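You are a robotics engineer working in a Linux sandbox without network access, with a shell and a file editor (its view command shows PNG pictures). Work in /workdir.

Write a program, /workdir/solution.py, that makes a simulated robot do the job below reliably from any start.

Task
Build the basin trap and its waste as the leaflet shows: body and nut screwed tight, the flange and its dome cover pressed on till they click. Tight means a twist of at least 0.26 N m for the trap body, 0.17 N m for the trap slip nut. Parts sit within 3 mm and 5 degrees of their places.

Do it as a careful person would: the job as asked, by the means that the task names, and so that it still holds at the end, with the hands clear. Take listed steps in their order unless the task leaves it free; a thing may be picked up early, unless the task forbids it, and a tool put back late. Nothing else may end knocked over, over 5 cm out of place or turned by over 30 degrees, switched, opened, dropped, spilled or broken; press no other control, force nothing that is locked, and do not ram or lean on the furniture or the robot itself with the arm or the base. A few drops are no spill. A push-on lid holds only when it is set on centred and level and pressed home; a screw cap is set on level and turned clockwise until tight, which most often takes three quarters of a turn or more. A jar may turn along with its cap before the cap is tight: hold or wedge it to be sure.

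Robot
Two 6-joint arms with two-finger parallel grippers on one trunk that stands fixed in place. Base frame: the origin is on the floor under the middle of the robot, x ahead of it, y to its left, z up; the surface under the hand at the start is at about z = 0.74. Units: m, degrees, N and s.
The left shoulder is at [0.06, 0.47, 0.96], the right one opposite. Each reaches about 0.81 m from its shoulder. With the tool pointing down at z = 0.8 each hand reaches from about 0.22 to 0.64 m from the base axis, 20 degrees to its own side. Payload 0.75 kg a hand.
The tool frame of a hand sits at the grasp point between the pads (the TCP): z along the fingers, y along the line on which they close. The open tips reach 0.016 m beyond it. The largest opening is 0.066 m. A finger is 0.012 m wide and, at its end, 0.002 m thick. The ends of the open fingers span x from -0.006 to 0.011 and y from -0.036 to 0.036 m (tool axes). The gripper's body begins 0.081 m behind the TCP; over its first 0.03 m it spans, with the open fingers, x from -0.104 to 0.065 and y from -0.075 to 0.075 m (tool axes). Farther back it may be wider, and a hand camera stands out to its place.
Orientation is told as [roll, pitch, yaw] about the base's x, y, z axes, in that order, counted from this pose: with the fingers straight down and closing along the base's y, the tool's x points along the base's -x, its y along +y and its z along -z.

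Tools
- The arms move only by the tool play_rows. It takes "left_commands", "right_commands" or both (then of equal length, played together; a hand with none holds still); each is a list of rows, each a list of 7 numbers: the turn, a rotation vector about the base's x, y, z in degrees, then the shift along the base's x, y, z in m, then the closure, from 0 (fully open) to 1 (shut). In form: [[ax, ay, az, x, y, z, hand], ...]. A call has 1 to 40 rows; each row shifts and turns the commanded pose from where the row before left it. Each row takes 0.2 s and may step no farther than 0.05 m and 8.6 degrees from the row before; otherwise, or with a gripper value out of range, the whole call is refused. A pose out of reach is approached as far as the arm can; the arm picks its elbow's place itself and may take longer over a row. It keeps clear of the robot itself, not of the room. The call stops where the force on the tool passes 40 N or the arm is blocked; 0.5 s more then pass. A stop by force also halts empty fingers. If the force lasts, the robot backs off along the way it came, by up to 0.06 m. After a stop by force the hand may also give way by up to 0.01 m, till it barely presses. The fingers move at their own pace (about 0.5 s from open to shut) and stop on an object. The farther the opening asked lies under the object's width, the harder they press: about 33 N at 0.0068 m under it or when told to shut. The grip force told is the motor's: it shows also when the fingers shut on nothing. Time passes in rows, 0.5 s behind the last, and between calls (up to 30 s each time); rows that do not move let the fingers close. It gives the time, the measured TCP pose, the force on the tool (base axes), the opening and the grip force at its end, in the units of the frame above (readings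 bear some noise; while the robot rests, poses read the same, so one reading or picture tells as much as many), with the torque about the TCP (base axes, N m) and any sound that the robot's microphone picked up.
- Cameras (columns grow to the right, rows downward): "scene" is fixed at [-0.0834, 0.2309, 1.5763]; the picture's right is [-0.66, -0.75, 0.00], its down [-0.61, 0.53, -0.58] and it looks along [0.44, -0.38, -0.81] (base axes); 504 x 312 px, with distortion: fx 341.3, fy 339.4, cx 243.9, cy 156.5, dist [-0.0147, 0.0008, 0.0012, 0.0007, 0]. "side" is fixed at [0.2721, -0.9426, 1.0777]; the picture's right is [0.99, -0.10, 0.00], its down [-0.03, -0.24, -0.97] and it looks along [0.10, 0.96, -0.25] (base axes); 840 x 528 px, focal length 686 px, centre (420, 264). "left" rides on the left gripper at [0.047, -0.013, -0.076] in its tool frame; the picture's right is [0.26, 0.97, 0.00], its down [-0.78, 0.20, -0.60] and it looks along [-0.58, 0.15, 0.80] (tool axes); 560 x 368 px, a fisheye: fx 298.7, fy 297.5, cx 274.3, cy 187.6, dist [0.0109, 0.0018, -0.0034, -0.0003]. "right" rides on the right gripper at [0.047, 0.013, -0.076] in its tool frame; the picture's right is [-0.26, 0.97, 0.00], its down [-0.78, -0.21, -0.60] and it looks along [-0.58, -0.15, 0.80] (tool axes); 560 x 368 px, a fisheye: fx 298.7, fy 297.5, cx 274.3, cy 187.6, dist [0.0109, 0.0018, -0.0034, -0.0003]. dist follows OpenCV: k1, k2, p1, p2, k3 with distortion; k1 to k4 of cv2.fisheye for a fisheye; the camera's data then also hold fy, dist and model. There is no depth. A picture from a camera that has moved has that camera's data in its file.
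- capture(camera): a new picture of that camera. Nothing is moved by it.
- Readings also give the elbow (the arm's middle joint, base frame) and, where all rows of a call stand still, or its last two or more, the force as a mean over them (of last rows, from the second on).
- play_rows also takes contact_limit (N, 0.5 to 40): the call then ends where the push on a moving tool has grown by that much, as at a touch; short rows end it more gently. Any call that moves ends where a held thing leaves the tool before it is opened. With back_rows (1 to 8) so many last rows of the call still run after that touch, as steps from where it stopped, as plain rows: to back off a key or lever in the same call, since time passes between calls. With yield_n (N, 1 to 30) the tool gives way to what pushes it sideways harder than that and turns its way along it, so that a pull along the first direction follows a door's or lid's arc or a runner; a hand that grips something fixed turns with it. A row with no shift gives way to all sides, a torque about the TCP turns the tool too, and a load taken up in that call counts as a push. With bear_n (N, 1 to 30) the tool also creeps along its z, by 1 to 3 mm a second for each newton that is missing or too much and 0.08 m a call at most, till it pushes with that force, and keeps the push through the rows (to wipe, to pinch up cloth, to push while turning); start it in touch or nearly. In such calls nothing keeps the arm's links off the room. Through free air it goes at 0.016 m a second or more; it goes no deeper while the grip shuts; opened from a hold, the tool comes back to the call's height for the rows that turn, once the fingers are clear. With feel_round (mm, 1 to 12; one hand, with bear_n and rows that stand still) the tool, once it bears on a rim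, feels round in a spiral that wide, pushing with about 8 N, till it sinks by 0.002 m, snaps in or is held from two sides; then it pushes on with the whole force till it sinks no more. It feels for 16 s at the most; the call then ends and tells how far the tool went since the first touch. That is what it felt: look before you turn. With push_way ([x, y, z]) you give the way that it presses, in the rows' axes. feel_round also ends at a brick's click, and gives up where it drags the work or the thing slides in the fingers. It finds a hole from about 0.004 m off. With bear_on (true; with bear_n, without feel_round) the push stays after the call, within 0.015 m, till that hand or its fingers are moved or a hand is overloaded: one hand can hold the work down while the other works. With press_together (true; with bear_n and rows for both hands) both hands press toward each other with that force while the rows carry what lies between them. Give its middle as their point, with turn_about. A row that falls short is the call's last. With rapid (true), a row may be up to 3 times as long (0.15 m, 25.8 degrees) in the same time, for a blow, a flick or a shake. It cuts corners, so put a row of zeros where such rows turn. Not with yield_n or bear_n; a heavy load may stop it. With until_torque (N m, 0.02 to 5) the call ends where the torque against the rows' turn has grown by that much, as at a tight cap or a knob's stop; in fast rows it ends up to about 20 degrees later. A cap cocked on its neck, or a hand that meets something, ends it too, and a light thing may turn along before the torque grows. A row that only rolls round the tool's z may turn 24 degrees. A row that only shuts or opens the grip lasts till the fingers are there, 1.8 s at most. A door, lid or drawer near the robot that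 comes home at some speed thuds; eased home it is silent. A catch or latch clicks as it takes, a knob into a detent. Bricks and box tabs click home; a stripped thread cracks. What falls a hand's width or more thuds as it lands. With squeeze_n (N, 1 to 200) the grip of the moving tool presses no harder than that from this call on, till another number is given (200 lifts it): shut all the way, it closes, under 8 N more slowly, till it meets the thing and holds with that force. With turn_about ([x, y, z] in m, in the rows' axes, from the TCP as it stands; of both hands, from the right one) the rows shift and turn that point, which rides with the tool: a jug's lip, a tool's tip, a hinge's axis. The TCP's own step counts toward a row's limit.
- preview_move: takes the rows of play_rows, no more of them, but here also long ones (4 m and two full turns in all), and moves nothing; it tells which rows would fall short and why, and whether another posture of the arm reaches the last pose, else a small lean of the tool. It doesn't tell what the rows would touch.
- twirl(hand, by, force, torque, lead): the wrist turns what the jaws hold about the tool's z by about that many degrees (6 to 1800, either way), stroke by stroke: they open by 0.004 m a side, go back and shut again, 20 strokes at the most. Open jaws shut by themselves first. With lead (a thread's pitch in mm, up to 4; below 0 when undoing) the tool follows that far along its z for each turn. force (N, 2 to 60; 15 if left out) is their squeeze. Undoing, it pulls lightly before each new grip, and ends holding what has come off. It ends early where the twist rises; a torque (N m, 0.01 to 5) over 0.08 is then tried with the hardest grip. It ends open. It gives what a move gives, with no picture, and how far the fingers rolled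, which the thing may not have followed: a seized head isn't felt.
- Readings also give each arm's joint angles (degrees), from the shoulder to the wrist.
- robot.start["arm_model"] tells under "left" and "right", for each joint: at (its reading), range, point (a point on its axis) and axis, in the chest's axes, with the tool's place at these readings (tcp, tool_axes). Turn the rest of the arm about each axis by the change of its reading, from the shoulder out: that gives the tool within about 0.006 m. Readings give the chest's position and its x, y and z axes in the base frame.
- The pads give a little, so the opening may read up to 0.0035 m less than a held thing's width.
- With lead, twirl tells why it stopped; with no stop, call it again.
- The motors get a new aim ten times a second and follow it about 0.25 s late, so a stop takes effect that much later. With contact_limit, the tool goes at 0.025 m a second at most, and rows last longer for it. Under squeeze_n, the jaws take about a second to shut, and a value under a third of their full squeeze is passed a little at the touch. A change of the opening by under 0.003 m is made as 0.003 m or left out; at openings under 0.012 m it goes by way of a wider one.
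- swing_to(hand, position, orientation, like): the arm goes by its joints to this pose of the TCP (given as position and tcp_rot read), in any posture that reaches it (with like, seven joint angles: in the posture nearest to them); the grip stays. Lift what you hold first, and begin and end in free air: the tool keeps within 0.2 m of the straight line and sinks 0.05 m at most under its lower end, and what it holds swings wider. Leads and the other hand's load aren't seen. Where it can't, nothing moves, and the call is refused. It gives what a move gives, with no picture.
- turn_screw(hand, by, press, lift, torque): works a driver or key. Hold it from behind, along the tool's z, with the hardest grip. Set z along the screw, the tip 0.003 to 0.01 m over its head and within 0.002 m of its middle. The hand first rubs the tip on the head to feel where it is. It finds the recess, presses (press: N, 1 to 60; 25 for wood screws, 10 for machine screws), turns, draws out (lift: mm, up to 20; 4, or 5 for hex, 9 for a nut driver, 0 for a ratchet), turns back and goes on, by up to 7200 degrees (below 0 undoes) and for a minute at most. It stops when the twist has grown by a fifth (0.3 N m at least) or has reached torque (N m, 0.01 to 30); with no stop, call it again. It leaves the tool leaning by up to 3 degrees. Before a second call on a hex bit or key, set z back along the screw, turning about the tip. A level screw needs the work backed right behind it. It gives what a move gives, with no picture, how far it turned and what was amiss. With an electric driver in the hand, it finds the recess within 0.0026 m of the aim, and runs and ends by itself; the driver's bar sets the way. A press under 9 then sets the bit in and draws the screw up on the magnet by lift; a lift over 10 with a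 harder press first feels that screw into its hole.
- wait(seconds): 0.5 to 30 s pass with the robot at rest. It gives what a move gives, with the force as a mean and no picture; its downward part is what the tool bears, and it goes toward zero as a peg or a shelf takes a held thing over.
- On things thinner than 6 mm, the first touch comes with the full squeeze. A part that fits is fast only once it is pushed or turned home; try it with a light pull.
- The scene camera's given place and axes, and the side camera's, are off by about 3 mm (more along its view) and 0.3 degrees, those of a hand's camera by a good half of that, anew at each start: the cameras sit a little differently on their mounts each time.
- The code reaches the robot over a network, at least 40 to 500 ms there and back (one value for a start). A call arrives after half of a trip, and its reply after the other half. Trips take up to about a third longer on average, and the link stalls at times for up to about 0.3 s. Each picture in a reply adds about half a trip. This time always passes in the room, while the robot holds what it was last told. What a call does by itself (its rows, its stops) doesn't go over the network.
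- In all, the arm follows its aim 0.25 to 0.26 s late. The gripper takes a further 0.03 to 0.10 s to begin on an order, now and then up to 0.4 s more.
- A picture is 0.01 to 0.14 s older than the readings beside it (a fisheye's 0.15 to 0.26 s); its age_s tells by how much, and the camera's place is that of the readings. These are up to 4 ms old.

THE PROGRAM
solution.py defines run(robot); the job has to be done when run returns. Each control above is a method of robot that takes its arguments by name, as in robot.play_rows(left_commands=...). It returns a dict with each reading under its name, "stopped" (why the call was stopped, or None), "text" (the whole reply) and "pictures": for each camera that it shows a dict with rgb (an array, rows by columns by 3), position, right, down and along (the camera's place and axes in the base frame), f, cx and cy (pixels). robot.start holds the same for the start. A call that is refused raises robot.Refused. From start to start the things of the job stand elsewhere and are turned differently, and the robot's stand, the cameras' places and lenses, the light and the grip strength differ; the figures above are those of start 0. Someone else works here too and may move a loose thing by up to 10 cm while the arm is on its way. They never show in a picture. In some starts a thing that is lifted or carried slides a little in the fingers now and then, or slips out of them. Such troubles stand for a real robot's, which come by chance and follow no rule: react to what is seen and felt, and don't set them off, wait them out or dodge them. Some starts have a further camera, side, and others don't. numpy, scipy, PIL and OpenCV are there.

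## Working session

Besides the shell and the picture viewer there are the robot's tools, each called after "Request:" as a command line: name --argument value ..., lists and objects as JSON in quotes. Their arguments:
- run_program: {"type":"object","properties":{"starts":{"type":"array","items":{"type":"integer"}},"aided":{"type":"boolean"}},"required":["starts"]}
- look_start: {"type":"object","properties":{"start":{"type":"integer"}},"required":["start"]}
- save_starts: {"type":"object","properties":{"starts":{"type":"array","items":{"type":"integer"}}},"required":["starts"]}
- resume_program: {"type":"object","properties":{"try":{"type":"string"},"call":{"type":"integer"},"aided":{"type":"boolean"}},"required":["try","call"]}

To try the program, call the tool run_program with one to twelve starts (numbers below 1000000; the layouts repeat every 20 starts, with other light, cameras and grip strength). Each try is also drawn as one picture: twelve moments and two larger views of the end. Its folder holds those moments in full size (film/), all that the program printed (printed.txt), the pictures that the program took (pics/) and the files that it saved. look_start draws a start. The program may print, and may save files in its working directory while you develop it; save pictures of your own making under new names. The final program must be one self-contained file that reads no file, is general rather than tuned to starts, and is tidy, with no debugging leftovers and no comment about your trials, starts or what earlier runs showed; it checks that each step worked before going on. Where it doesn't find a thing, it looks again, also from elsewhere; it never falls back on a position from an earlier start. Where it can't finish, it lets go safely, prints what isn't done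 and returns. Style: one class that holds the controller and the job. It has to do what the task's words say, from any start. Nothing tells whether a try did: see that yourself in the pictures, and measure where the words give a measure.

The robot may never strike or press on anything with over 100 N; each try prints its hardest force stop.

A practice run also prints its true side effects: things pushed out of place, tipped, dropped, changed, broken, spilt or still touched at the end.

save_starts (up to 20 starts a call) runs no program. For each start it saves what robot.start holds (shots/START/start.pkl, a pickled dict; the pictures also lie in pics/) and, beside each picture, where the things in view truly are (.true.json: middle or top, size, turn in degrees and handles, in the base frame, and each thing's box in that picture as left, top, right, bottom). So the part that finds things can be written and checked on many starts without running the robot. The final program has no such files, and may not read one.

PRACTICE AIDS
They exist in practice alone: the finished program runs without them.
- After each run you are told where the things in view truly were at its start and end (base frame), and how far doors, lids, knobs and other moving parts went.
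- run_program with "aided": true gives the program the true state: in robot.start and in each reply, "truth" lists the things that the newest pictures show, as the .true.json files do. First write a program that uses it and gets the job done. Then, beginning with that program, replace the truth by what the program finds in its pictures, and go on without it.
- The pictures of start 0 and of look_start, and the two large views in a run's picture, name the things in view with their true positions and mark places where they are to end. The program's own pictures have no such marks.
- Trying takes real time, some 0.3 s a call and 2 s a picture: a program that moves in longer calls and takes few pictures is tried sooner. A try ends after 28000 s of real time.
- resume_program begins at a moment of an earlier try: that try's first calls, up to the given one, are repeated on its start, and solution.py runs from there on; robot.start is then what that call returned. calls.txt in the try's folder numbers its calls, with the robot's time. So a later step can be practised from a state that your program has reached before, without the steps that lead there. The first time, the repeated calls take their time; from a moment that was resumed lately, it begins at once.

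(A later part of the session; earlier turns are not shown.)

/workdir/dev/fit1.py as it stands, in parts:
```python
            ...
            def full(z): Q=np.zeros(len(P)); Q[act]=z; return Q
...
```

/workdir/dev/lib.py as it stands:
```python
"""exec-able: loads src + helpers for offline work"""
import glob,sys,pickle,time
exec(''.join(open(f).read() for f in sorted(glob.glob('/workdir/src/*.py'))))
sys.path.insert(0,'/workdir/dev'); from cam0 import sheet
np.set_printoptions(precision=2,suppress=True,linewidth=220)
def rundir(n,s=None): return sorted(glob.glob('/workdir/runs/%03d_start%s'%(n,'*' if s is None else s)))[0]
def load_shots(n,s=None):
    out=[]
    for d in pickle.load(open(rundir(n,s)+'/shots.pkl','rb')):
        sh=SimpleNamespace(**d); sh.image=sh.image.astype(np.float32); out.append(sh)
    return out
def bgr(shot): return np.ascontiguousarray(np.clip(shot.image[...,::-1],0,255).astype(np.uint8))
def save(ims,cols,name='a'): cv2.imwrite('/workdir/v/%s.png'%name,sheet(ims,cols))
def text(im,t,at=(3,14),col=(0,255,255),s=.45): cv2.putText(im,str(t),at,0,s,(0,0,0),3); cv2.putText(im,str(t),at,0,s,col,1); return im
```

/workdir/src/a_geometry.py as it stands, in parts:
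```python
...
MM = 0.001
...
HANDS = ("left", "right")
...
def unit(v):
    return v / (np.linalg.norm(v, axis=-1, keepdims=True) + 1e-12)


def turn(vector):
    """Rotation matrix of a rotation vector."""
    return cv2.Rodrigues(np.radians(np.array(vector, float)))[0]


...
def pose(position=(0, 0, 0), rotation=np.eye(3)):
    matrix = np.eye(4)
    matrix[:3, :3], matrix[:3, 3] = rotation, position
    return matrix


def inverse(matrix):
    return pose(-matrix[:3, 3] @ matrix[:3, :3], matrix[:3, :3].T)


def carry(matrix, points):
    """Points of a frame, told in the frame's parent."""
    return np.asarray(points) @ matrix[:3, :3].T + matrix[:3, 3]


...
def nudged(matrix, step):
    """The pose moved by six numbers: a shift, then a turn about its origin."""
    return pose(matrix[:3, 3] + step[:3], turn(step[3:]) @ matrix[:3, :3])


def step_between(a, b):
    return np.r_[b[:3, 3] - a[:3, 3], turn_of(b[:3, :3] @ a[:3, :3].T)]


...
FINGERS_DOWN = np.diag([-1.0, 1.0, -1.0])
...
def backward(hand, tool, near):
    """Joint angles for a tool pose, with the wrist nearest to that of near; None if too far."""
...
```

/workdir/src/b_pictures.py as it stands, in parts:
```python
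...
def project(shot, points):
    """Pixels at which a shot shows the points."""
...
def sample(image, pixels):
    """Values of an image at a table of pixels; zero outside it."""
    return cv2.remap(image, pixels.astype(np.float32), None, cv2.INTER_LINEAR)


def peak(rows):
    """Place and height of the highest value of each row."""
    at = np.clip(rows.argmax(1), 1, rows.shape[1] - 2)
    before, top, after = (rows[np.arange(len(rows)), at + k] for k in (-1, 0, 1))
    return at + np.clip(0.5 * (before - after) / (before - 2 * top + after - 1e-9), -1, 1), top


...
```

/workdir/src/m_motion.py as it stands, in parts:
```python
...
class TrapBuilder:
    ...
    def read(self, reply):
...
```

View /workdir/v/a.png

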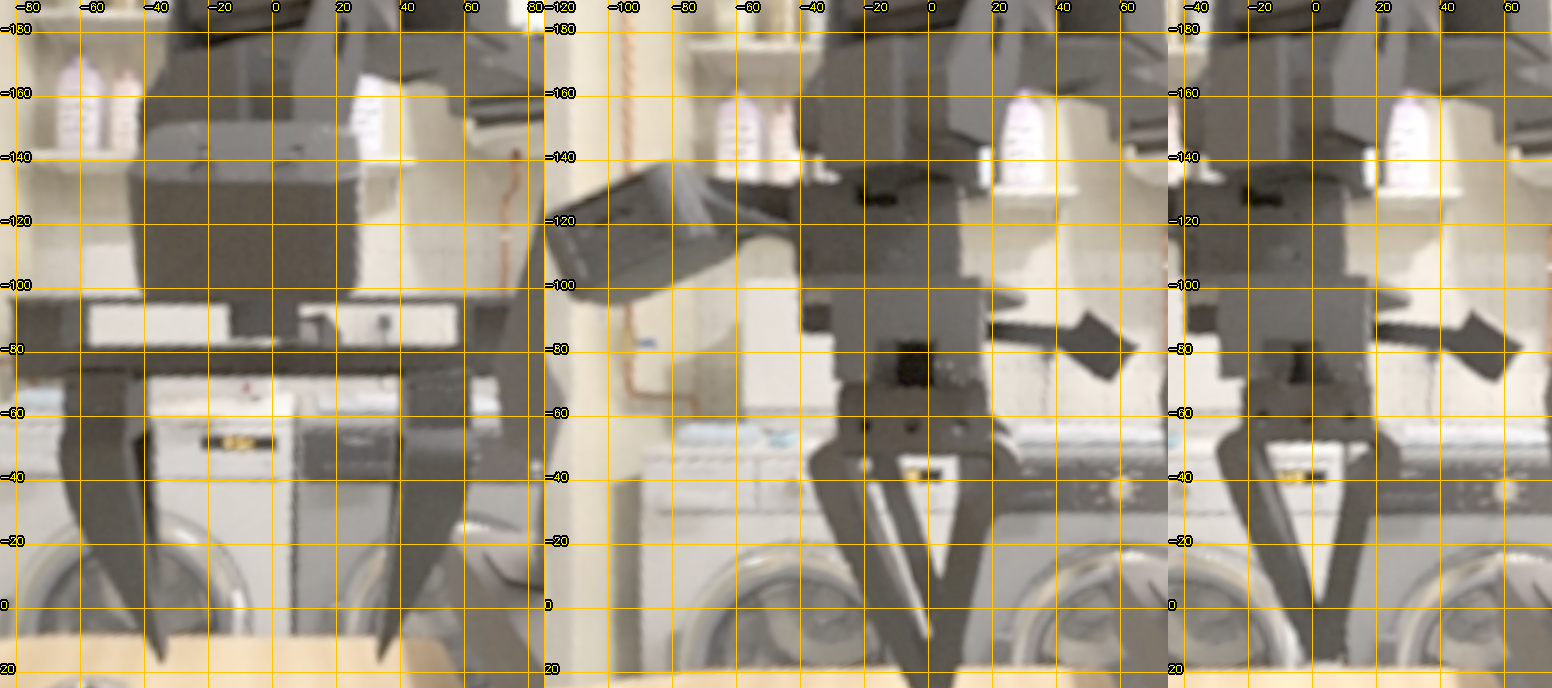

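View /workdir/v/b.png

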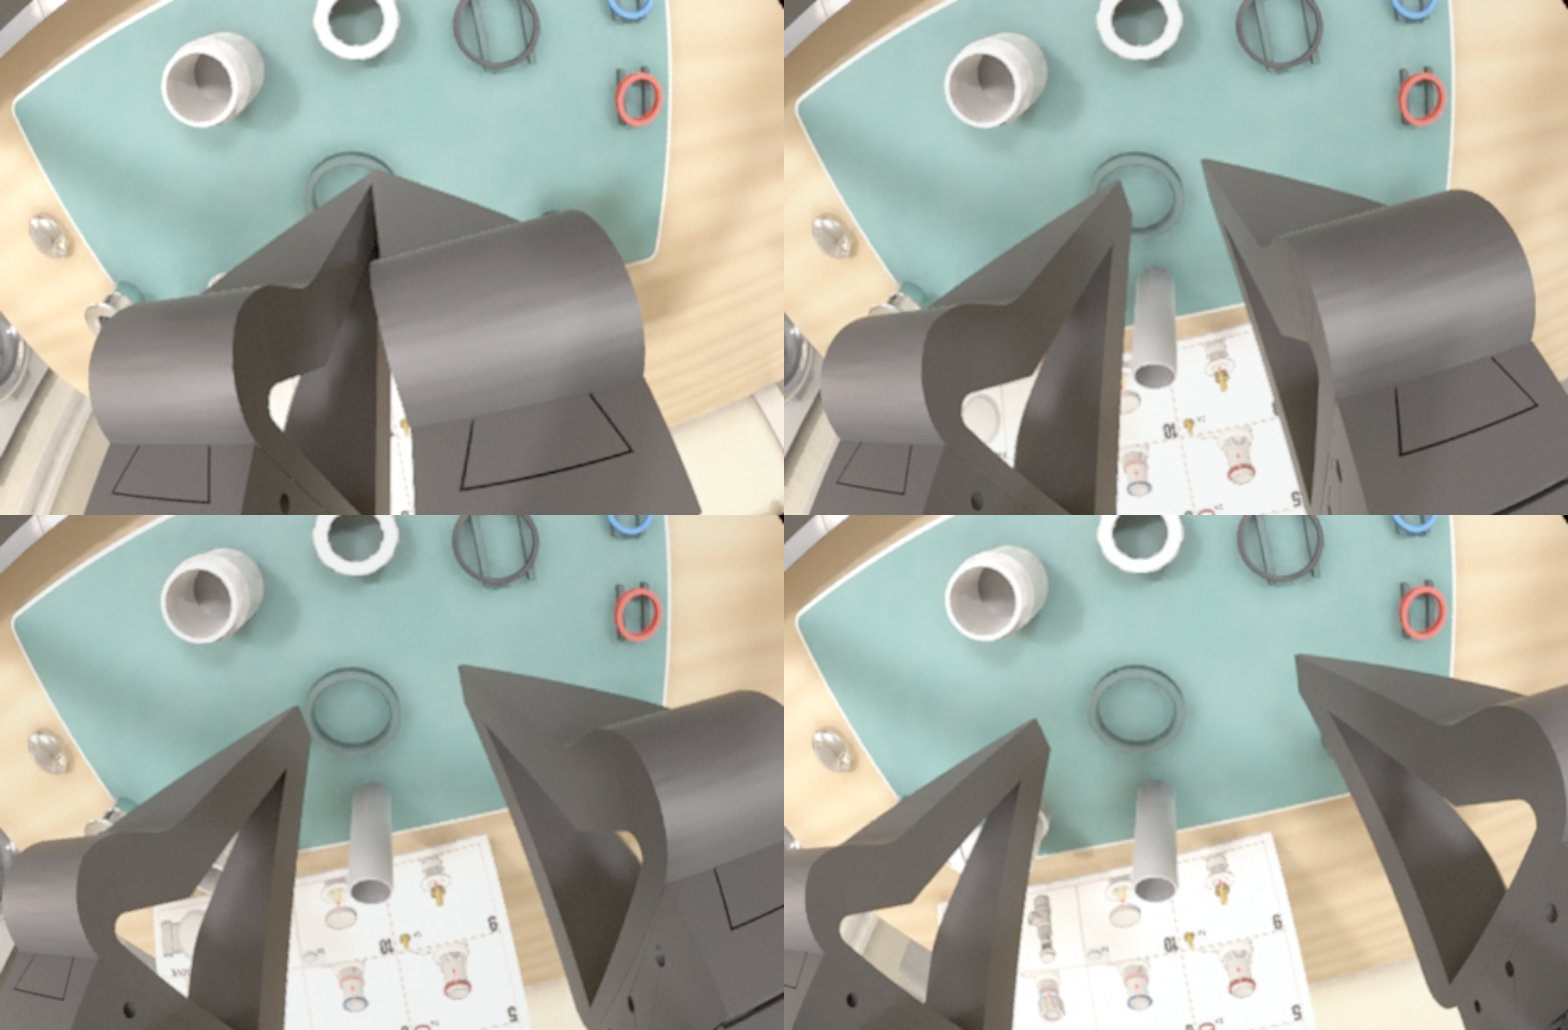

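```bash
cd /workdir; cat > src/d_shapes.py <<'EOF'


# ------------------------------------------------------------------ shapes

def lathe(tubes, rims=(), frame=np.eye(4)):
    """A round piece, given in mm: tubes as (bore, radius, foot, top), visible rims as (radius, height)."""
    return SimpleNamespace(tubes=np.array(tubes) * MM, rims=np.reshape(rims, (-1, 2)) * MM, frame=frame)


# Each part's frame lies in the middle of its foot, with z up as the part is built in.
SHAPES = {
    "bowl": [lathe([(0, 28, 0, 4), (21.2, 28, 4, 36.5), (21.2, 24.3, 36.5, 50)],
                   [(21.2, 50), (24.3, 50), (28, 36.5), (27.7, 0.3)])],
    "seal": [lathe([(24.6, 28.5, 0, 4)], [(24.9, 3.6), (28.2, 3.6), (24.9, 0.4), (28.2, 0.4)])],
    "body": [lathe([(24.7, 29, 0, 14), (17.6, 25.5, 14, 65), (17.6, 20.6, 65, 82)],
                   [(17.6, 82), (20.6, 82), (25.2, 65), (29, 14), (29, 0), (24.7, 0)]),
             lathe([(14, 17, 18, 40), (14, 21, 40, 55)], [(21, 40), (20.5, 55), (15, 55)],
                   pose([0, 0, 0.042], turn(Y * 90)))],
    "pipe": [lathe([(13.9, 16, 0, 105)], [(13.9, 105), (16, 105), (13.9, 0), (16, 0)])],
    "washer": [lathe([(16.3, 19.3, 0, 3.5), (16.3, 20.3, 3.5, 7)], [(16.3, 7), (20.3, 7), (16.3, 0), (19.3, 0)])],
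    "ring": [lathe([(16.3, 20.3, 0, 3)], [(16.3, 3), (20.3, 3), (16.3, 0), (20.3, 0)])],
    "nut": [lathe([(21, 25.5, 0, 21), (16.6, 24.4, 21, 24)], [(16.6, 24), (24.3, 24), (25.3, 0), (21, 0)])],
    "flange": [lathe([(16.3, 19, 0, 20), (13.4, 19, 20, 43), (15.9, 29.3, 43, 46)],
                     [(28.7, 46), (16, 46), (29.3, 43), (19, 0), (16.3, 0)])],
    "basket": [lathe([(0, 13, 0, 2), (11.5, 13, 2, 12), (0, 5.5, 2, 38)], [(13, 0), (13, 12), (5.5, 38)])],
    "dome": [lathe([(0, 25.8, 0, 8), (0, 20, 8, 12), (0, 10, 12, 15)], [(25.7, 8), (25.8, 0)])],
}


def circle(count):
    turns = np.linspace(0, 2 * np.pi, count, endpoint=False)
    return np.column_stack([np.cos(turns), np.sin(turns), 0 * turns])


def pieces(parts):
    """Each round piece of some parts, with its pose."""
    return [(piece, part.pose @ piece.frame) for part in parts for piece in SHAPES[part.name]]


def edges_of(part, eye, spacing):
    """Points on a part's rims and on the sides of its walls as seen from an eye, and their ways along."""
    points, ways = [], []
    for piece, frame in pieces([part]):
        own_points, own_ways = [], []
        for radius, height in piece.rims:
            spokes = circle(int(6.3 * radius / spacing) + 4)
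            own_points.append(spokes * radius + Z * height)
            own_ways.append(np.cross(Z, spokes))
        toward = carry(inverse(frame), eye) * [1, 1, 0]
        for _, radius, foot, top in piece.tubes:
            share = min(radius / np.linalg.norm(toward), 1)
            heights = np.arange(foot + spacing / 2, top - spacing / 2, spacing / np.sqrt(1.05 - share**2))
            for side in (-1, 1):
                spoke = share * unit(toward) + side * np.sqrt(1 - share**2) * np.cross(Z, unit(toward))
                own_points.append(spoke * radius + np.outer(heights, Z))
                own_ways.append(np.outer(heights * 0 + 1, Z))
        points.append(carry(frame, np.vstack(own_points)))
        ways.append(np.vstack(own_ways) @ frame[:3, :3].T)
    return np.vstack(points), np.vstack(ways)


def hidden(points, eye, parts, skin=0.7 * MM):
    """Which points these parts hide from an eye."""
    result = np.zeros(len(points), bool)
    for piece, frame in pieces(parts):
        start = carry(inverse(frame), points)
        way = carry(inverse(frame), eye) - start + 1e-9
        bore, radius, foot, top = piece.tubes.T[..., None]
        ends = np.clip(np.sort([(foot + skin / 2 - start[:, 2]) / way[:, 2],
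                                (top - skin / 2 - start[:, 2]) / way[:, 2]], 0), 0, 1)
        nearest = np.clip(-np.sum(start[:, :2] * way[:, :2], 1) / np.sum(way[:, :2]**2, 1), *ends)
        off = np.linalg.norm(start[:, :2] + np.array([*ends, nearest])[..., None] * way[:, :2], axis=-1)
        result |= ((ends[1] > ends[0]) & (off[2] < radius - skin) & (off.max(0) > bore + skin)).any(0)
    return result


def distance_to(points, parts):
    """Signed distance of points from the nearest of some parts, their bores counted as filled."""
    result = np.full(len(points), 1.0)
    for piece, frame in pieces(parts):
        local = carry(inverse(frame), points)
        _, radius, foot, top = piece.tubes.T[..., None]
        out = np.hypot(local[:, 0], local[:, 1]) - radius
        over = np.maximum(foot - local[:, 2], local[:, 2] - top)
        apart = np.hypot(np.maximum(out, 0), np.maximum(over, 0)) + np.minimum(np.maximum(out, over), 0)
        result = np.minimum(result, apart.min(0))
    return result


def skin_of(part):
    """Points all over a part's outside."""
    return np.vstack([carry(frame, circle(24) * radius + Z * height)
                      for piece, frame in pieces([part]) for _, radius, foot, top in piece.tubes
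                      for height in np.linspace(foot, top, int((top - foot) / 0.012) + 2)])


# ------------------------------------------------------------------ the gripper

# Cuts through a finger, in mm: z, from x, to x, and how far its inner and outer faces lie outside the gap.
FINGER = np.array([(16, -3, 10, 0, 2), (0, -8, 12, 1, 11), (-20, -17, 16, 2.5, 22), (-35, -23, 19, 3.5, 27),
                   (-45, -27, 25, 4, 29), (-52, -27, 26, 4.5, 29), (-72, -21, 17, 5, 28)]) * MM
# Its rail, motor, wrist and two cameras, as boxes between two corners.
HOUSING = np.array([[(-26, -77, -98), (18, 77, -72)], [(-42, -22, -135), (12, 22, -84)],
                    [(-42, -28, -215), (25, 28, -135)], [(-118, -32, -139), (-58, 32, -95)],
                    [(16, -24, -92), (65, 24, -70)]]) * MM


def finger_cuts(gap, side):
    """Corners of the cuts through one finger."""
    return np.stack([np.column_stack([FINGER[:, x], side * (gap / 2 + FINGER[:, y]), FINGER[:, 0]])
                     for x, y in ((1, 3), (2, 3), (2, 4), (1, 4))], 1)


def finger_mask(shot):
    """The pixels of a shot that the hand's own fingers cover."""
    mask = np.zeros(shot.image.shape[:2], np.uint8)
    for side in (-1, 1):
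        cuts = finger_cuts(shot.gap, side)
        cuts = np.linspace(cuts, np.roll(cuts, 1, 1), 6).swapaxes(0, 1).reshape(len(cuts), -1, 3)
        pixels = project(shot, carry(shot.tool, cuts)).astype(np.int32)
        for pair in zip(pixels, pixels[1:]):
            cv2.fillConvexPoly(mask, cv2.convexHull(np.vstack(pair)), 1)
    return mask
EOF
cat > src/e_fitting.py <<'EOF'


# ------------------------------------------------------------------ fitting shapes to pictures

def prepare(shot):
    """Add to a shot the mask of its free pixels and the slopes of its colours."""
    fingers = finger_mask(shot)
    dark = (shot.image.max(-1) < 75) & (cv2.dilate(fingers, np.ones((17, 17))) > 0)
    shot.free = 1 - cv2.dilate(fingers | dark, np.ones((7, 7)))
    shot.free[:2] = shot.free[-2:] = shot.free[:, :2] = shot.free[:, -2:] = 0
    shot.slopes = [cv2.Sobel(shot.image, -1, *order) * shot.free[..., None] / 8 for order in ((1, 0), (0, 1))]


def trace(part, shots, others, reach, spacing):
    """Edge strength across each visible edge point of a part, in half pixels up to the reach,
    and the pixels by which the point moves across for a nudge of the part."""
    strengths, motions = [np.zeros((0, 4 * reach + 1))], [np.zeros((0, 6))]
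    for shot in shots:
        eye = shot.camera[:3, 3]
        points, ways = edges_of(part, eye, spacing * np.linalg.norm(eye - part.pose[:3, 3]) / shot.lens.focus[0])
        shown = (sample(shot.free, project(shot, points[None]))[0] > 0) & ~hidden(points, eye, [part, *others])
        if shown.sum() < 8:
            continue
        points, ways = points[shown], ways[shown]
        pixels = project(shot, points)
        moved = (project(shot, points + 1e-4 * np.eye(3)[:, None]) - pixels) / 1e-4
        along = unit(np.einsum("nk,knp->np", ways, moved))
        across = along[:, ::-1] * [-1, 1]
        motion = np.sum(moved * across, -1).T
        motions.append(np.c_[motion, np.radians(np.cross(points - part.pose[:3, 3], motion))])
        probes = pixels[:, None] + np.arange(-reach, reach + 0.1, 0.5)[:, None] * across[:, None]
        by_x, by_y = (sample(slope, probes) for slope in shot.slopes)
        rise, stray = (np.linalg.norm(by_x * way[:, :1, None] + by_y * way[:, 1:, None], axis=-1)
                       for way in (across, along))
        strengths.append(np.maximum(rise - stray, 0))
    return np.vstack(strengths), np.vstack(motions)


def seek(part, shots, others, freedom, reach):
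    """Try nudges within the freedom (a matrix of ranges) and take the one that lies on most edges."""
    strength, motion = trace(part, shots, others, reach, 7)
    if len(strength) < 12:
        return -1.0
    worth = (strength / (strength + 8)).astype(np.float32)
    worth -= cv2.blur(worth, (21, 1))
    worth[:, [0, -1]] = 0
    rng, best = np.random.default_rng(0), np.zeros(freedom.shape[1])
    for scale, count in ((1, 900), (0.3, 300), (0.1, 200)):
        tries = best + scale * rng.uniform(-1, 1, (count, len(best))) * (np.arange(count) > 0)[:, None]
        at = np.clip(np.rint(2 * (reach + tries @ (motion @ freedom).T)), 0, 4 * reach).astype(int)
        scores = worth[np.arange(len(worth)), at].mean(1) - 0.01 * np.mean(tries**2, 1)
        best = tries[scores.argmax()]
    part.pose = nudged(part.pose, freedom @ best)
    return scores.max()


def polish(part, shots, others, freedom):
    """Draw the part's edges onto the nearest seen ones; return the share of them that is found."""
    start, amount, share = part.pose, np.zeros(freedom.shape[1]), 0.0
    offsets = np.arange(-4, 4.1, 0.5)
    for tolerance in (1.5, 1.0, 0.7, 0.6):
        strength, motion = trace(part, shots, others, 4, 3)
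        if len(strength) < 25:
            return 0.0
        crest = (strength >= np.roll(strength, 1, 1)) & (strength >= np.roll(strength, -1, 1))
        choice = np.argmax(crest * strength / (strength + 15) * np.exp(-(offsets / tolerance)**2 / 4), 1)
        at, rise = peak(np.where(abs(np.arange(len(offsets)) - choice[:, None]) <= 1, strength, 0))
        miss, slope = at / 2 - 4, motion @ freedom
        weight = 0.5 * rise**2 / (rise**2 + 100) / (1 + (miss / tolerance)**2)**2
        amount += np.linalg.solve(slope.T * weight @ slope + 4 * np.eye(len(amount)),
                                  slope.T * weight @ miss - 4 * amount)
        part.pose = nudged(start, freedom @ amount)
        share = np.mean((abs(miss) < 1.2) & (rise > 3.5))
    return share
EOF
cat >> dev/lib.py <<'EOF'
def overlay(s,parts,centre=None,w=160,size=400,col=(0,0,255),gamma=1,others=()):
    c=project(s,centre if centre is not None else carry(parts[0].pose,Z*SHAPES[parts[0].name][0].tubes[:,3].max()/2)); k=size/w
    im=cv2.resize(cv2.getRectSubPix(bgr(s),(w,w),tuple(map(float,np.clip(c,-500,1000)))),(size,size),interpolation=cv2.INTER_CUBIC); eye=s.camera[:3,3]
    im=(255*(im/255.)**gamma).astype(np.uint8)
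    for p in parts:
        pts,_=edges_of(p,eye,4*np.linalg.norm(eye-p.pose[:3,3])/300); pts=pts[~hidden(pts,eye,[*parts,*others])]
        for u in (project(s,pts)-c)*k+(size-1)/2:
            if abs(u).max()<2000: cv2.circle(im,(int(u[0]*8),int(u[1]*8)),7,col if p.name!='washer' else (255,255,0),-1,cv2.LINE_AA,3)
    return im[::-1,::-1].copy()
def P(name,T): return SimpleNamespace(name=name,pose=T)
def truth_pose(truth,n):
    b=truth['board']; B=inverse(pose([*b['centre'][:2],.748],turn(Z*(b['yaw']+90)))); t=truth[n]
    c=carry(B,t['centre']); R=turn(Z*(t['yaw']-b['yaw']-90))
    return pose(c-R@[0.013*(n=='body'),0,t['size'][2]/2],R)
EOF
cat > dev/s3.py <<'EOF'
exec(open('/workdir/dev/lib.py').read())
S=load_shots(8)
for s in S: prepare(s)
ims=[]
for n in sys.argv[1:]:
    if n=='own':
        for s in [s for s in S if s.tag=='own'][2:]:
            im=(255*(bgr(s)/255.)**.55).astype(np.uint8); cv2.drawContours(im,cv2.findContours(finger_mask(s),1,1)[0],-1,(0,0,255),1); cv2.drawContours(im,cv2.findContours(s.free,1,1)[0],-1,(255,0,0),1); ims.append(im)
        save(ims,3); sys.exit()
    ss=[s for s in S if s.tag==n]; p=P(n,truth_pose(ss[-1].truth,n)); T0=p.pose; F=np.diag([.003]*3+[2,2,5*(n=='body')])
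    t=time.time(); a=seek(p,ss,[],F,10); t1=time.time(); b=polish(p,ss,[],F); print(n,round(a,2),round(b,2),step_between(T0,p.pose)*[1e3,1e3,1e3,1,1,1],round(t1-t,3),round(time.time()-t1,3))
    for s in (ss+ss)[:4]: ims.append(overlay(s,[p],w={'pipe':230,'body':200,'basket':110,'washer':120,'ring':120}.get(n,160)))
save(ims,4)
EOF
python dev/s3.py own; cp v/a.png v/b.png; python dev/s3.py bowl nut seal ring dome pipe; python dev/s3.py body flange washer basket
```

```text
bowl 0.26 0.78 [-0.1  -0.43  0.78  0.31 -0.09 -0.  ] 0.021 0.034
nut 0.34 0.88 [-0.37 -0.43  0.62 -0.31  0.33  0.  ] 0.012 0.028
seal 0.16 0.68 [ 0.25 -0.22 -0.3  -0.96 -1.55 -0.01] 0.015 0.031
ring 0.28 0.83 [-0.06 -0.12  0.7   0.15 -0.17  0.  ] 0.013 0.029
dome 0.15 0.62 [ 1.64 -0.91  0.1   0.04  0.76 -0.  ] 0.009 0.026
pipe 0.27 0.81 [-0.03 -0.3   1.09  0.07 -0.06 -0.  ] 0.008 0.02
body 0.18 0.62 [ 0.3  -0.45  0.21 -0.12  0.1   0.52] 0.084 0.107
flange 0.21 0.68 [ 0.09  0.04  0.06  0.27  1.1  -0.  ] 0.047 0.074
washer 0.28 0.88 [ 0.04  0.49  0.38  0.32 -0.06 -0.  ] 0.045 0.058
basket 0.16 0.66 [ 0.05  1.65  0.39  0.06 -0.95  0.  ] 0.011 0.039
```

View /workdir/v/b.png

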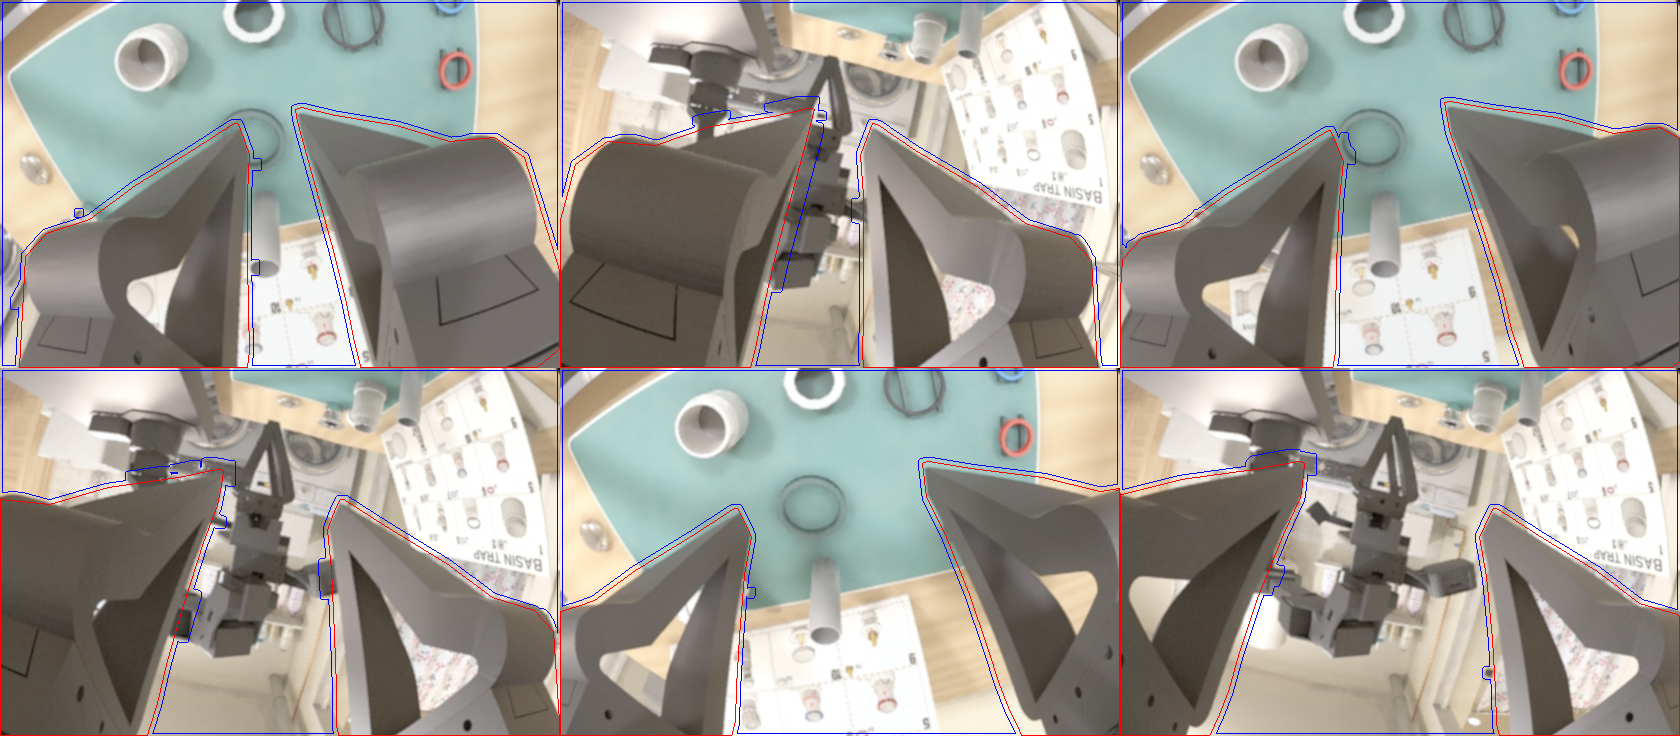

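View /workdir/v/a.png

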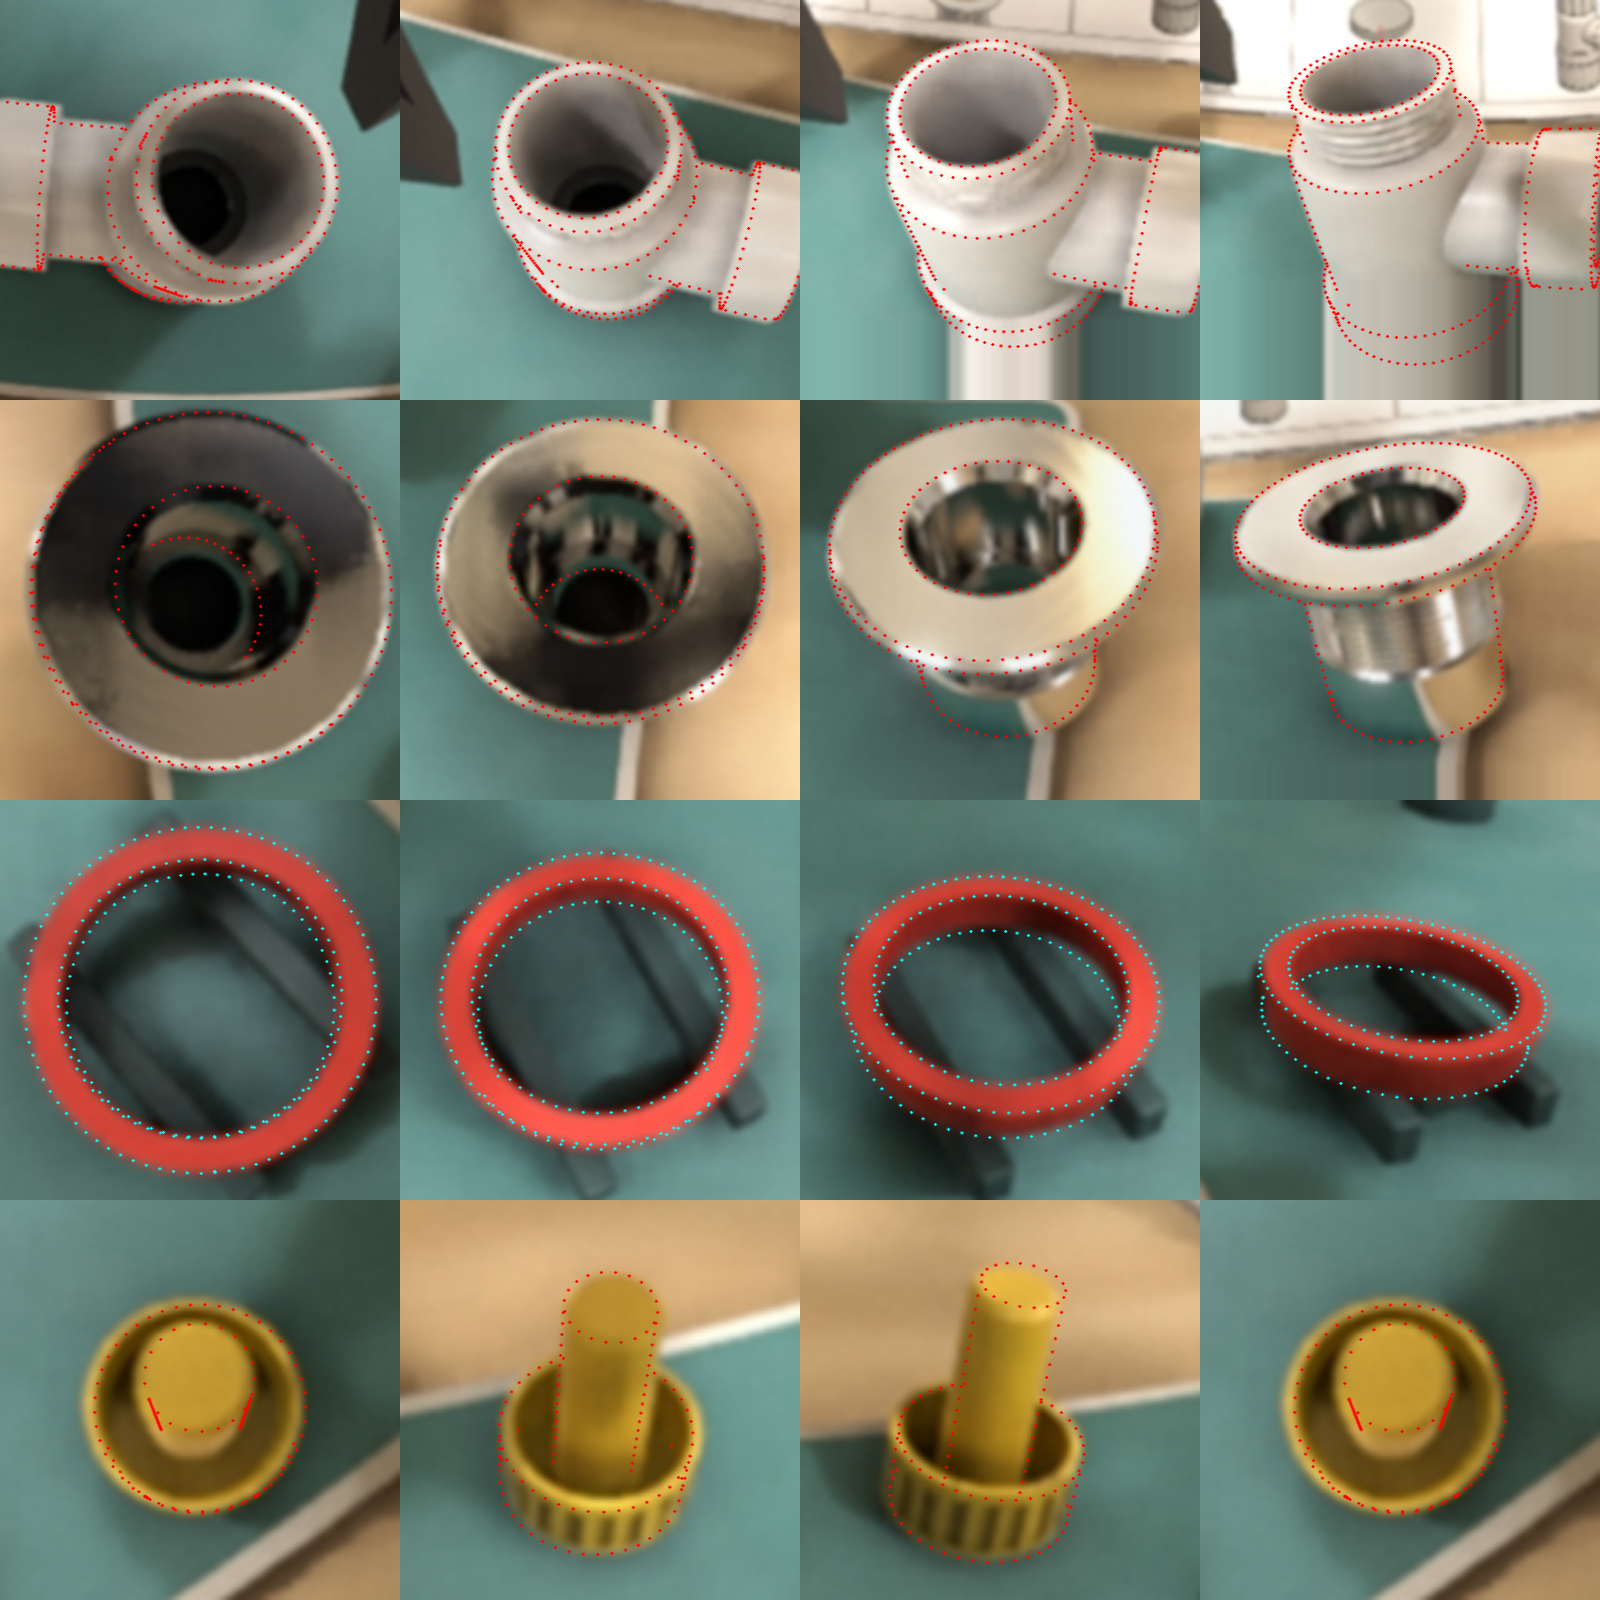

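```bash
cd /workdir; cat > dev/slack.py <<'EOF'
exec(open('/workdir/dev/lib.py').read())
def rdq(h,r):
    j=np.delete(r[h+'_joint angles'],2); T=pose(r[h+'_position'],Rotation.from_euler('xyz',r[h+'_tcp_rot'],degrees=True).as_matrix()@FINGERS_DOWN); q=backward(h,T,j); return (q if q is not None else j),j
def history(n,s,h):
    L=pickle.load(open(rundir(n,s)+'/log.pkl','rb')); out=[]; T=None; prev=None
    for name,kw,r,k in L:
        if name=='swing_to' and kw['hand']==h:
            T=pose(kw['position'],Rotation.from_euler('xyz',kw['orientation'],degrees=True).as_matrix()@FINGERS_DOWN); prev=rdq(h,r)[0]
        if name=='play_rows' and h+'_commands' in kw and T is not None:
            Ts=[]
            for row in kw[h+'_commands']: T=nudged(T,np.roll(row[:6],3)); Ts.append(T)
            q,j=rdq(h,r); A=[backward(h,t,q) for t in Ts]
            out.append(SimpleNamespace(k=k,aims=A,q=q,j=j,q0=prev,r=r,kw=kw)); prev=q
    return out
if __name__=='__main__':
  for h in HANDS:
    print(h)
    for e in history(8,0,h):
        if len(e.aims)<4 or any(a is None for a in e.aims[-2:]): continue
        way=np.sign(np.round(e.aims[-2]-e.aims[-1],2))
        print(e.k,len(e.aims),e.q.round().astype(int),''.join('-0+'[int(w)+1] for w in way),e.aims[-2]-e.q,(e.q-e.q0).round(1))
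EOF
python dev/slack.py | cut -c1-150 | awk 'NR<26 || (NR>50 && NR<100)'
```

```text
left
3 10 [ 22 -10 112   0  77  10] ++++-+ [ 0.02 -0.09  0.28  0.07 -0.38  0.08] [ 11.4   4.9  22.9   0.1 -12.8   9.7]
5 11 [ 26   9  93   0  68 -30] ++---- [ 0.07 -0.25 -0.64  0.08 -0.35 -0.13] [  4.3  18.6 -19.6  -0.1  -9.1 -40.2]
7 13 [41 25 68  0 72 30] ++-+++ [ 0.21 -0.53 -0.52 -0.08  0.05  0.31] [ 15.1  16.1 -24.9   0.2   4.   60. ]
9 38 [  55   19   74    0   66 -100] +-+--- [ 0.14 -2.31 -0.54  0.05  0.23 -0.01] [  14.1   -6.     6.6   -0.2   -5.9 -129.9]
11 23 [63 17 84  0 79 50] +-++++ [ 0.01 -2.15 -0.27  0.13  0.58 -0.07] [  7.8  -2.4  10.   -0.   12.1 150.4]
13 34 [ 36   0 113   0  42 150] --++-+ [-0.03 -1.91 -0.05 -0.15 -0.08  0.18] [-27.  -16.5  28.2   0.3 -36.6  99.4]
15 25 [ 10 -16  90   0  90   0] ----+- [-0.02 -1.02 -1.45 -0.07  0.35 -0.05] [ -26.   -16.   -22.2   -0.2   48.1 -149.9]
129 5 [ 10 -16  90   0  90   0] 000000 [ 0.12 -0.01 -0.91  0.    0.09  0.09] [ 0.1  0.3 -0.4 -0.2  0.3 -0.1]
130 27 [ 56  19  95   2  52 168] ++++-+ [ 0.38 -0.26  0.26 -0.31 -0.41  0.73] [ 46.3  34.7   5.1   2.  -38.4 167.9]
131 9 [ 56  32 103   1  31 168] -++--+ [ 0.21 -0.22  0.03 -0.63 -0.08  1.  ] [ -0.1  12.6   7.7  -0.7 -20.9   0.4]
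132 5 [ 57  32 103   1  31 169] +---++ [ 0.25 -2.45 -0.99 -0.37  0.55  0.75] [ 0.1 -0.1 -0.1 -0.2  0.1  0.4]
134 11 [ 57  18  96   1  52 168] +--++- [ 0.26 -2.57 -0.78 -0.35  0.52  0.43] [  0.1 -13.7  -7.    0.3  20.6  -0.2]
135 26 [57 30 74  1 80  4] -+-++- [ 0.04 -0.32 -0.82 -0.05  0.2   0.  ] [   0.    12.3  -22.    -0.1   28.  -164.8]
136 8 [57 39 82  1 62  3] -+++-- [-0.11 -0.57  0.09  0.13 -0.06 -0.03] [ -0.1   9.    8.   -0.1 -17.3  -0.4]
137 5 [57 39 81  1 63  3] ---++- [-0.2  -3.06 -0.44  0.22  0.11 -0.14] [-0.1  0.  -0.6  0.4  0.6  0.1]
139 13 [ 56  27 106   1  29   4] --+--+ [ 0.03 -2.34 -0.18  0.32  0.1  -0.16] [ -0.2 -11.8  25.2  -0.7 -34.1   0.6]
140 5 [ 57  28 106   1  29   4] ++-++- [ 0.05 -0.22 -0.88  0.35  0.35 -0.37] [ 0.2  0.9 -0.5  0.3  0.5 -0.1]
142 12 [ 56  23 127   4  -9   0] --++-- [-0.1  -2.36  0.28 -0.67 -0.16  0.61] [ -0.2  -5.5  21.4   3.1 -38.5  -3.2]
143 5 [ 56  23 128   2  -9   2] +++--+ [ 0.14 -0.24  0.32  0.24 -0.52 -0.22] [-0.   0.2  0.4 -2.   0.2  1.9]
145 10 [ 57   5 124   0  13   5] +---++ [-0.21 -2.32 -0.63  1.2   0.16 -1.4 ] [  0.4 -18.   -3.7  -2.5  21.7   2.8]
146 5 [ 57   5 124  -1  13   6] 000000 [-0.03 -1.19 -0.22  0.65  0.02 -0.66] [ 0.  -0.   0.  -0.5 -0.1  0.5]
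147 25 [ 50   3 118   2  45 168] ---+++ [ 0.08 -2.05 -0.9  -0.1   0.41  0.62] [ -6.7  -2.5  -6.2   2.5  32.  162.1]
148 10 [ 50  21 124   2  21 168] +++--+ [ 0.21 -0.04  0.33 -1.22 -0.41  1.62] [  0.2  18.1   6.3   0.2 -24.    0.1]
149 5 [ 50  20 124   0  20 170] --+--+ [ 0.01 -2.21  0.3   0.02 -0.19 -0.05] [-0.  -0.3  0.4 -1.9 -0.5  2.2]
184 5 [36 42 74  1 48  3] -+-+++ [-0.   -0.74 -1.19  0.27  0.42 -0.07] [ 0.   0.  -0.5 -0.1  0.9  0.2]
186 14 [ 36  31 102   1   8   4] --+--+ [ 0.14 -2.6   0.   -1.16 -0.12  1.45] [ -0.2 -10.5  28.1  -0.7 -40.1   0.6]
187 5 [ 36  31 102  -3   8   8] +++--+ [ 0.3  -0.28  0.02  1.46 -0.17 -1.39] [ 0.  -0.   0.3 -3.6 -0.2  3.7]
189 9 [36 22 99  1 21  3] +--++- [ 0.26 -2.57 -1.03 -0.6   0.32  0.9 ] [-0.  -9.4 -3.2  3.8 12.9 -4.2]
190 23 [ 10 -16  90  -1  90   0] ----+- [ 0.05 -1.77 -0.59 -0.13  0.17  0.14] [-25.7 -37.7  -9.   -1.2  69.4  -3. ]
191 21 [ 23  -3 118  69  62 -99] ++++-- [ 0.38 -0.01 -0.17  0.36 -0.17  0.17] [ 13.2  12.6  28.8  69.9 -27.6 -99.6]
right
16 10 [ 21 -10 113   0  77  10] ++++-+ [ 0.21 -0.    0.03  0.09 -0.13  0.07] [ 11.    4.7  23.3   0.  -13.4   9.8]
18 11 [ 26   9  93   0  69 -30] ++---- [ 0.08 -0.04 -0.92  0.06 -0.39 -0.33] [  4.7  18.5 -19.7  -0.1  -8.6 -40.1]
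20 13 [41 25 68  0 72 30] ++-+++ [ 0.1  -0.19 -0.94  0.11  0.1   0.1 ] [ 15.1  16.1 -24.9   0.    3.6  59.9]
22 38 [  55   20   73    0   67 -100] +-++-- [ 0.1  -2.62  0.1   0.07 -0.08 -0.18] [  13.9   -5.2    5.3    0.    -5.3 -130.1]
24 23 [63 17 85  0 78 50] +-++++ [ 0.12 -2.32  0.05 -0.09  0.5   0.09] [  7.7  -3.2  11.4   0.2  11.4 150.2]
26 34 [ 36   0 113   0  42 150] --+--+ [-0.17 -1.92 -0.08  0.12 -0.19 -0.03] [-26.6 -16.6  28.3  -0.3 -36.3 100. ]
28 25 [ 10 -15  90   0  90   0] ---++- [-0.02 -1.57 -0.85 -0.06  0.35 -0.06] [ -26.4  -15.3  -23.2    0.3   47.9 -150.5]
30 5 [ 10 -15  90   0  90   0] 000000 [ 0.18 -0.55 -0.27 -0.    0.06  0.12] [-0.   0.1 -0.1  0.   0.1 -0. ]
31 40 [  49    2  111    1   49 -140] ----++ [-0.76 -0.59 -0.53  0.    0.79  3.18] [  38.9   17.6   21.4    0.6  -41.2 -139.4]
32 10 [  56    5  115    0   41 -164] ++++-- [-0.08 -0.31  0.2   0.63 -0.25 -1.01] [  7.3   3.2   3.7  -0.5  -7.5 -24.5]
33 8 [  55   15  121    1   24 -167] -+++-- [-0.1  -0.16 -0.01 -0.37 -0.11  0.52] [ -0.8   9.9   6.5   1.1 -17.3  -2.5]
34 5 [  56   16  121    0   24 -165] ++--++ [ 0.12 -0.42 -0.61  0.42  0.11 -0.51] [ 0.3  0.4 -0.5 -1.6  0.3  2. ]
36 9 [  56    4  115    0   41 -166] ----+- [-0.11 -2.11 -0.98 -0.16  0.57 -0.02] [  0.  -11.3  -5.8   0.4  16.7  -0.8]
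37 26 [56 16 97  1 66 -1] ++--++ [-0.04 -0.34 -0.89 -0.08  0.42  0.18] [  0.   11.5 -18.    0.6  24.8 165. ]
38 7 [ 56  22 103   0  53   0] +++--+ [-0.04 -0.17 -0.2   0.02 -0.03  0.05] [  0.    6.4   5.7  -0.1 -12.3   0.4]
39 5 [ 56  22 103   0  53   0] -+---+ [-0.12 -0.17 -0.87 -0.01 -0.    0.07] [ 0.   0.2 -0.1 -0.   0.   0. ]
41 12 [ 55  12 124   0  23   0] --+--- [-0.06 -2.21 -0.04  0.28  0.22 -0.25] [ -0.1 -10.6  20.9  -0.  -30.7   0. ]
42 5 [ 55  12 124   1  23  -1] +-+-+- [ 0.13 -2.2   0.07 -0.53  0.53  0.6 ] [-0.1 -0.1  0.   1.   0.3 -0.9]
44 12 [ 55   6 144  -1 -14   1] +-++-0 [-0.03 -2.11  0.34  0.5   0.08 -0.49] [  0.1  -5.8  20.4  -2.1 -36.9   2.5]
45 5 [ 55   6 145  -2 -14   2] -++--+ [ 0.04 -0.38  0.13  1.4  -0.07 -1.21] [-0.1  0.3  0.5 -0.9  0.1  0.6]
47 8 [ 55  -9 141   4   5  -4] ---+++ [-0.18 -1.94 -1.07  0.01  0.63  0.27] [  0.1 -15.1  -3.9   6.   19.2  -5.7]
48 5 [ 56  -9 141   2   6  -1] 0---++ [-0.25 -1.9  -1.05  2.55  0.6  -2.67] [ 0.2 -0.4 -0.1 -2.4  0.4  2.9]
49 27 [  62   18   96    1   47 -165] ++-++- [ 0.06 -0.35 -0.94 -0.05  0.39 -0.11] [   6.5   27.2  -44.9   -0.7   41.2 -164.3]
50 9 [  62   30  101    0   29 -165] -+++-0 [-0.22 -0.63  0.79  0.52 -0.69 -0.74] [  0.1  11.9   5.7  -1.2 -17.9   0.6]
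51 5 [  62   30  103    0   28 -165] --+--+ [-0.29 -2.57  0.1   0.36 -0.04 -0.37] [-0.1 -0.1  1.5  0.3 -1.1 -0.4]
53 11 [  62   18   96    1   47 -165] ---0+0 [-0.09 -2.54 -0.84  0.03  0.42  0.02] [ -0.1 -12.3  -6.4   0.3  18.8  -0.3]
54 26 [62 31 73  1 75  0] -+-++0 [ 0.01 -0.65 -0.51 -0.15  0.16  0.22] [ -0.2  13.  -23.7   0.3  28.2 164.8]
55 8 [62 37 81  1 60  0] ++++-+ [ 0.12 -0.17 -0.17 -0.11  0.06  0.24] [  0.    6.9   8.4  -0.  -15.5   0.1]
56 5 [62 38 80  1 60  0] ++-+++ [ 0.14 -0.43 -0.64  0.02  0.2   0.08] [ 0.1  0.7 -0.8 -0.5  0.6  0.2]
58 13 [ 62  27 105   1  27  -1] +-+--+ [ 0.07 -2.59  0.1  -0.28  0.04  0.42] [ -0.1 -11.3  25.    0.3 -33.6  -0.4]
59 5 [ 62  26 105   1  27   0] +-++++ [ 0.18 -2.63  0.12 -0.07  0.49  0.38] [ 0.  -0.4  0.1 -0.2  0.1  0.1]
61 12 [ 62  20 127   0 -12   0] +-++-+ [-0.06 -2.58  0.2  -0.25  0.23  0.09] [  0.1  -6.   22.1  -0.3 -38.4   0.9]
62 5 [ 62  20 128   3 -11  -2] -++++- [-0.3  -0.66  0.07 -2.39  0.5   2.11] [ 0.1 -0.1  0.2  2.1  0.3 -2.1]
64 27 [  30   16   98    0   47 -165] ---++- [-0.19 -2.51 -0.65  0.03  0.22 -0.45] [ -32.1   -4.2  -29.5   -2.3   57.9 -162.9]
65 7 [  30   22  102    0   36 -165] +++--- [ 0.08 -0.6   0.37  0.22 -0.3  -0.42] [  0.1   5.4   4.2   0.  -10.1  -0.4]
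66 5 [  30   21  103    0   36 -165] +++0-- [-0.07 -0.51  0.06  0.34  0.01 -0.58] [ 0.1 -0.   0.5  0.1 -0.4  0.2]
68 7 [  30   16   99    0   46 -165] ---++- [-0.12 -2.24 -0.91  0.13  0.17 -0.16] [ 0.1 -5.6 -4.1  0.  10.  -0.3]
69 26 [30 29 77  1 73  0] -+-+++ [-0.11 -0.32 -1.17  0.08  0.65 -0.02] [ -0.1  12.7 -22.1   0.3  27.2 164.9]
70 6 [30 31 80  1 67  0] -++--+ [-0.17 -0.41 -0.08  0.06  0.13 -0.19] [-0.   2.8  3.4  0.  -6.2  0.4]
71 5 [30 31 80  1 67  0] --+--- [-0.09 -2.34 -0.1  -0.06  0.07 -0.2 ] [-0.1  0.   0.2  0.1 -0.  -0.2]
73 13 [ 30  18 105   1  35   0] +-+--+ [-0.02 -2.34 -0.17 -0.01 -0.04 -0.19] [  0.1 -13.   24.9  -0.1 -31.9   0.1]
74 5 [ 30  18 105   1  35   0] ------ [-0.06 -2.37 -0.52 -0.01 -0.07 -0.28] [ 0.   0.  -0.5 -0.  -0.1  0. ]
```

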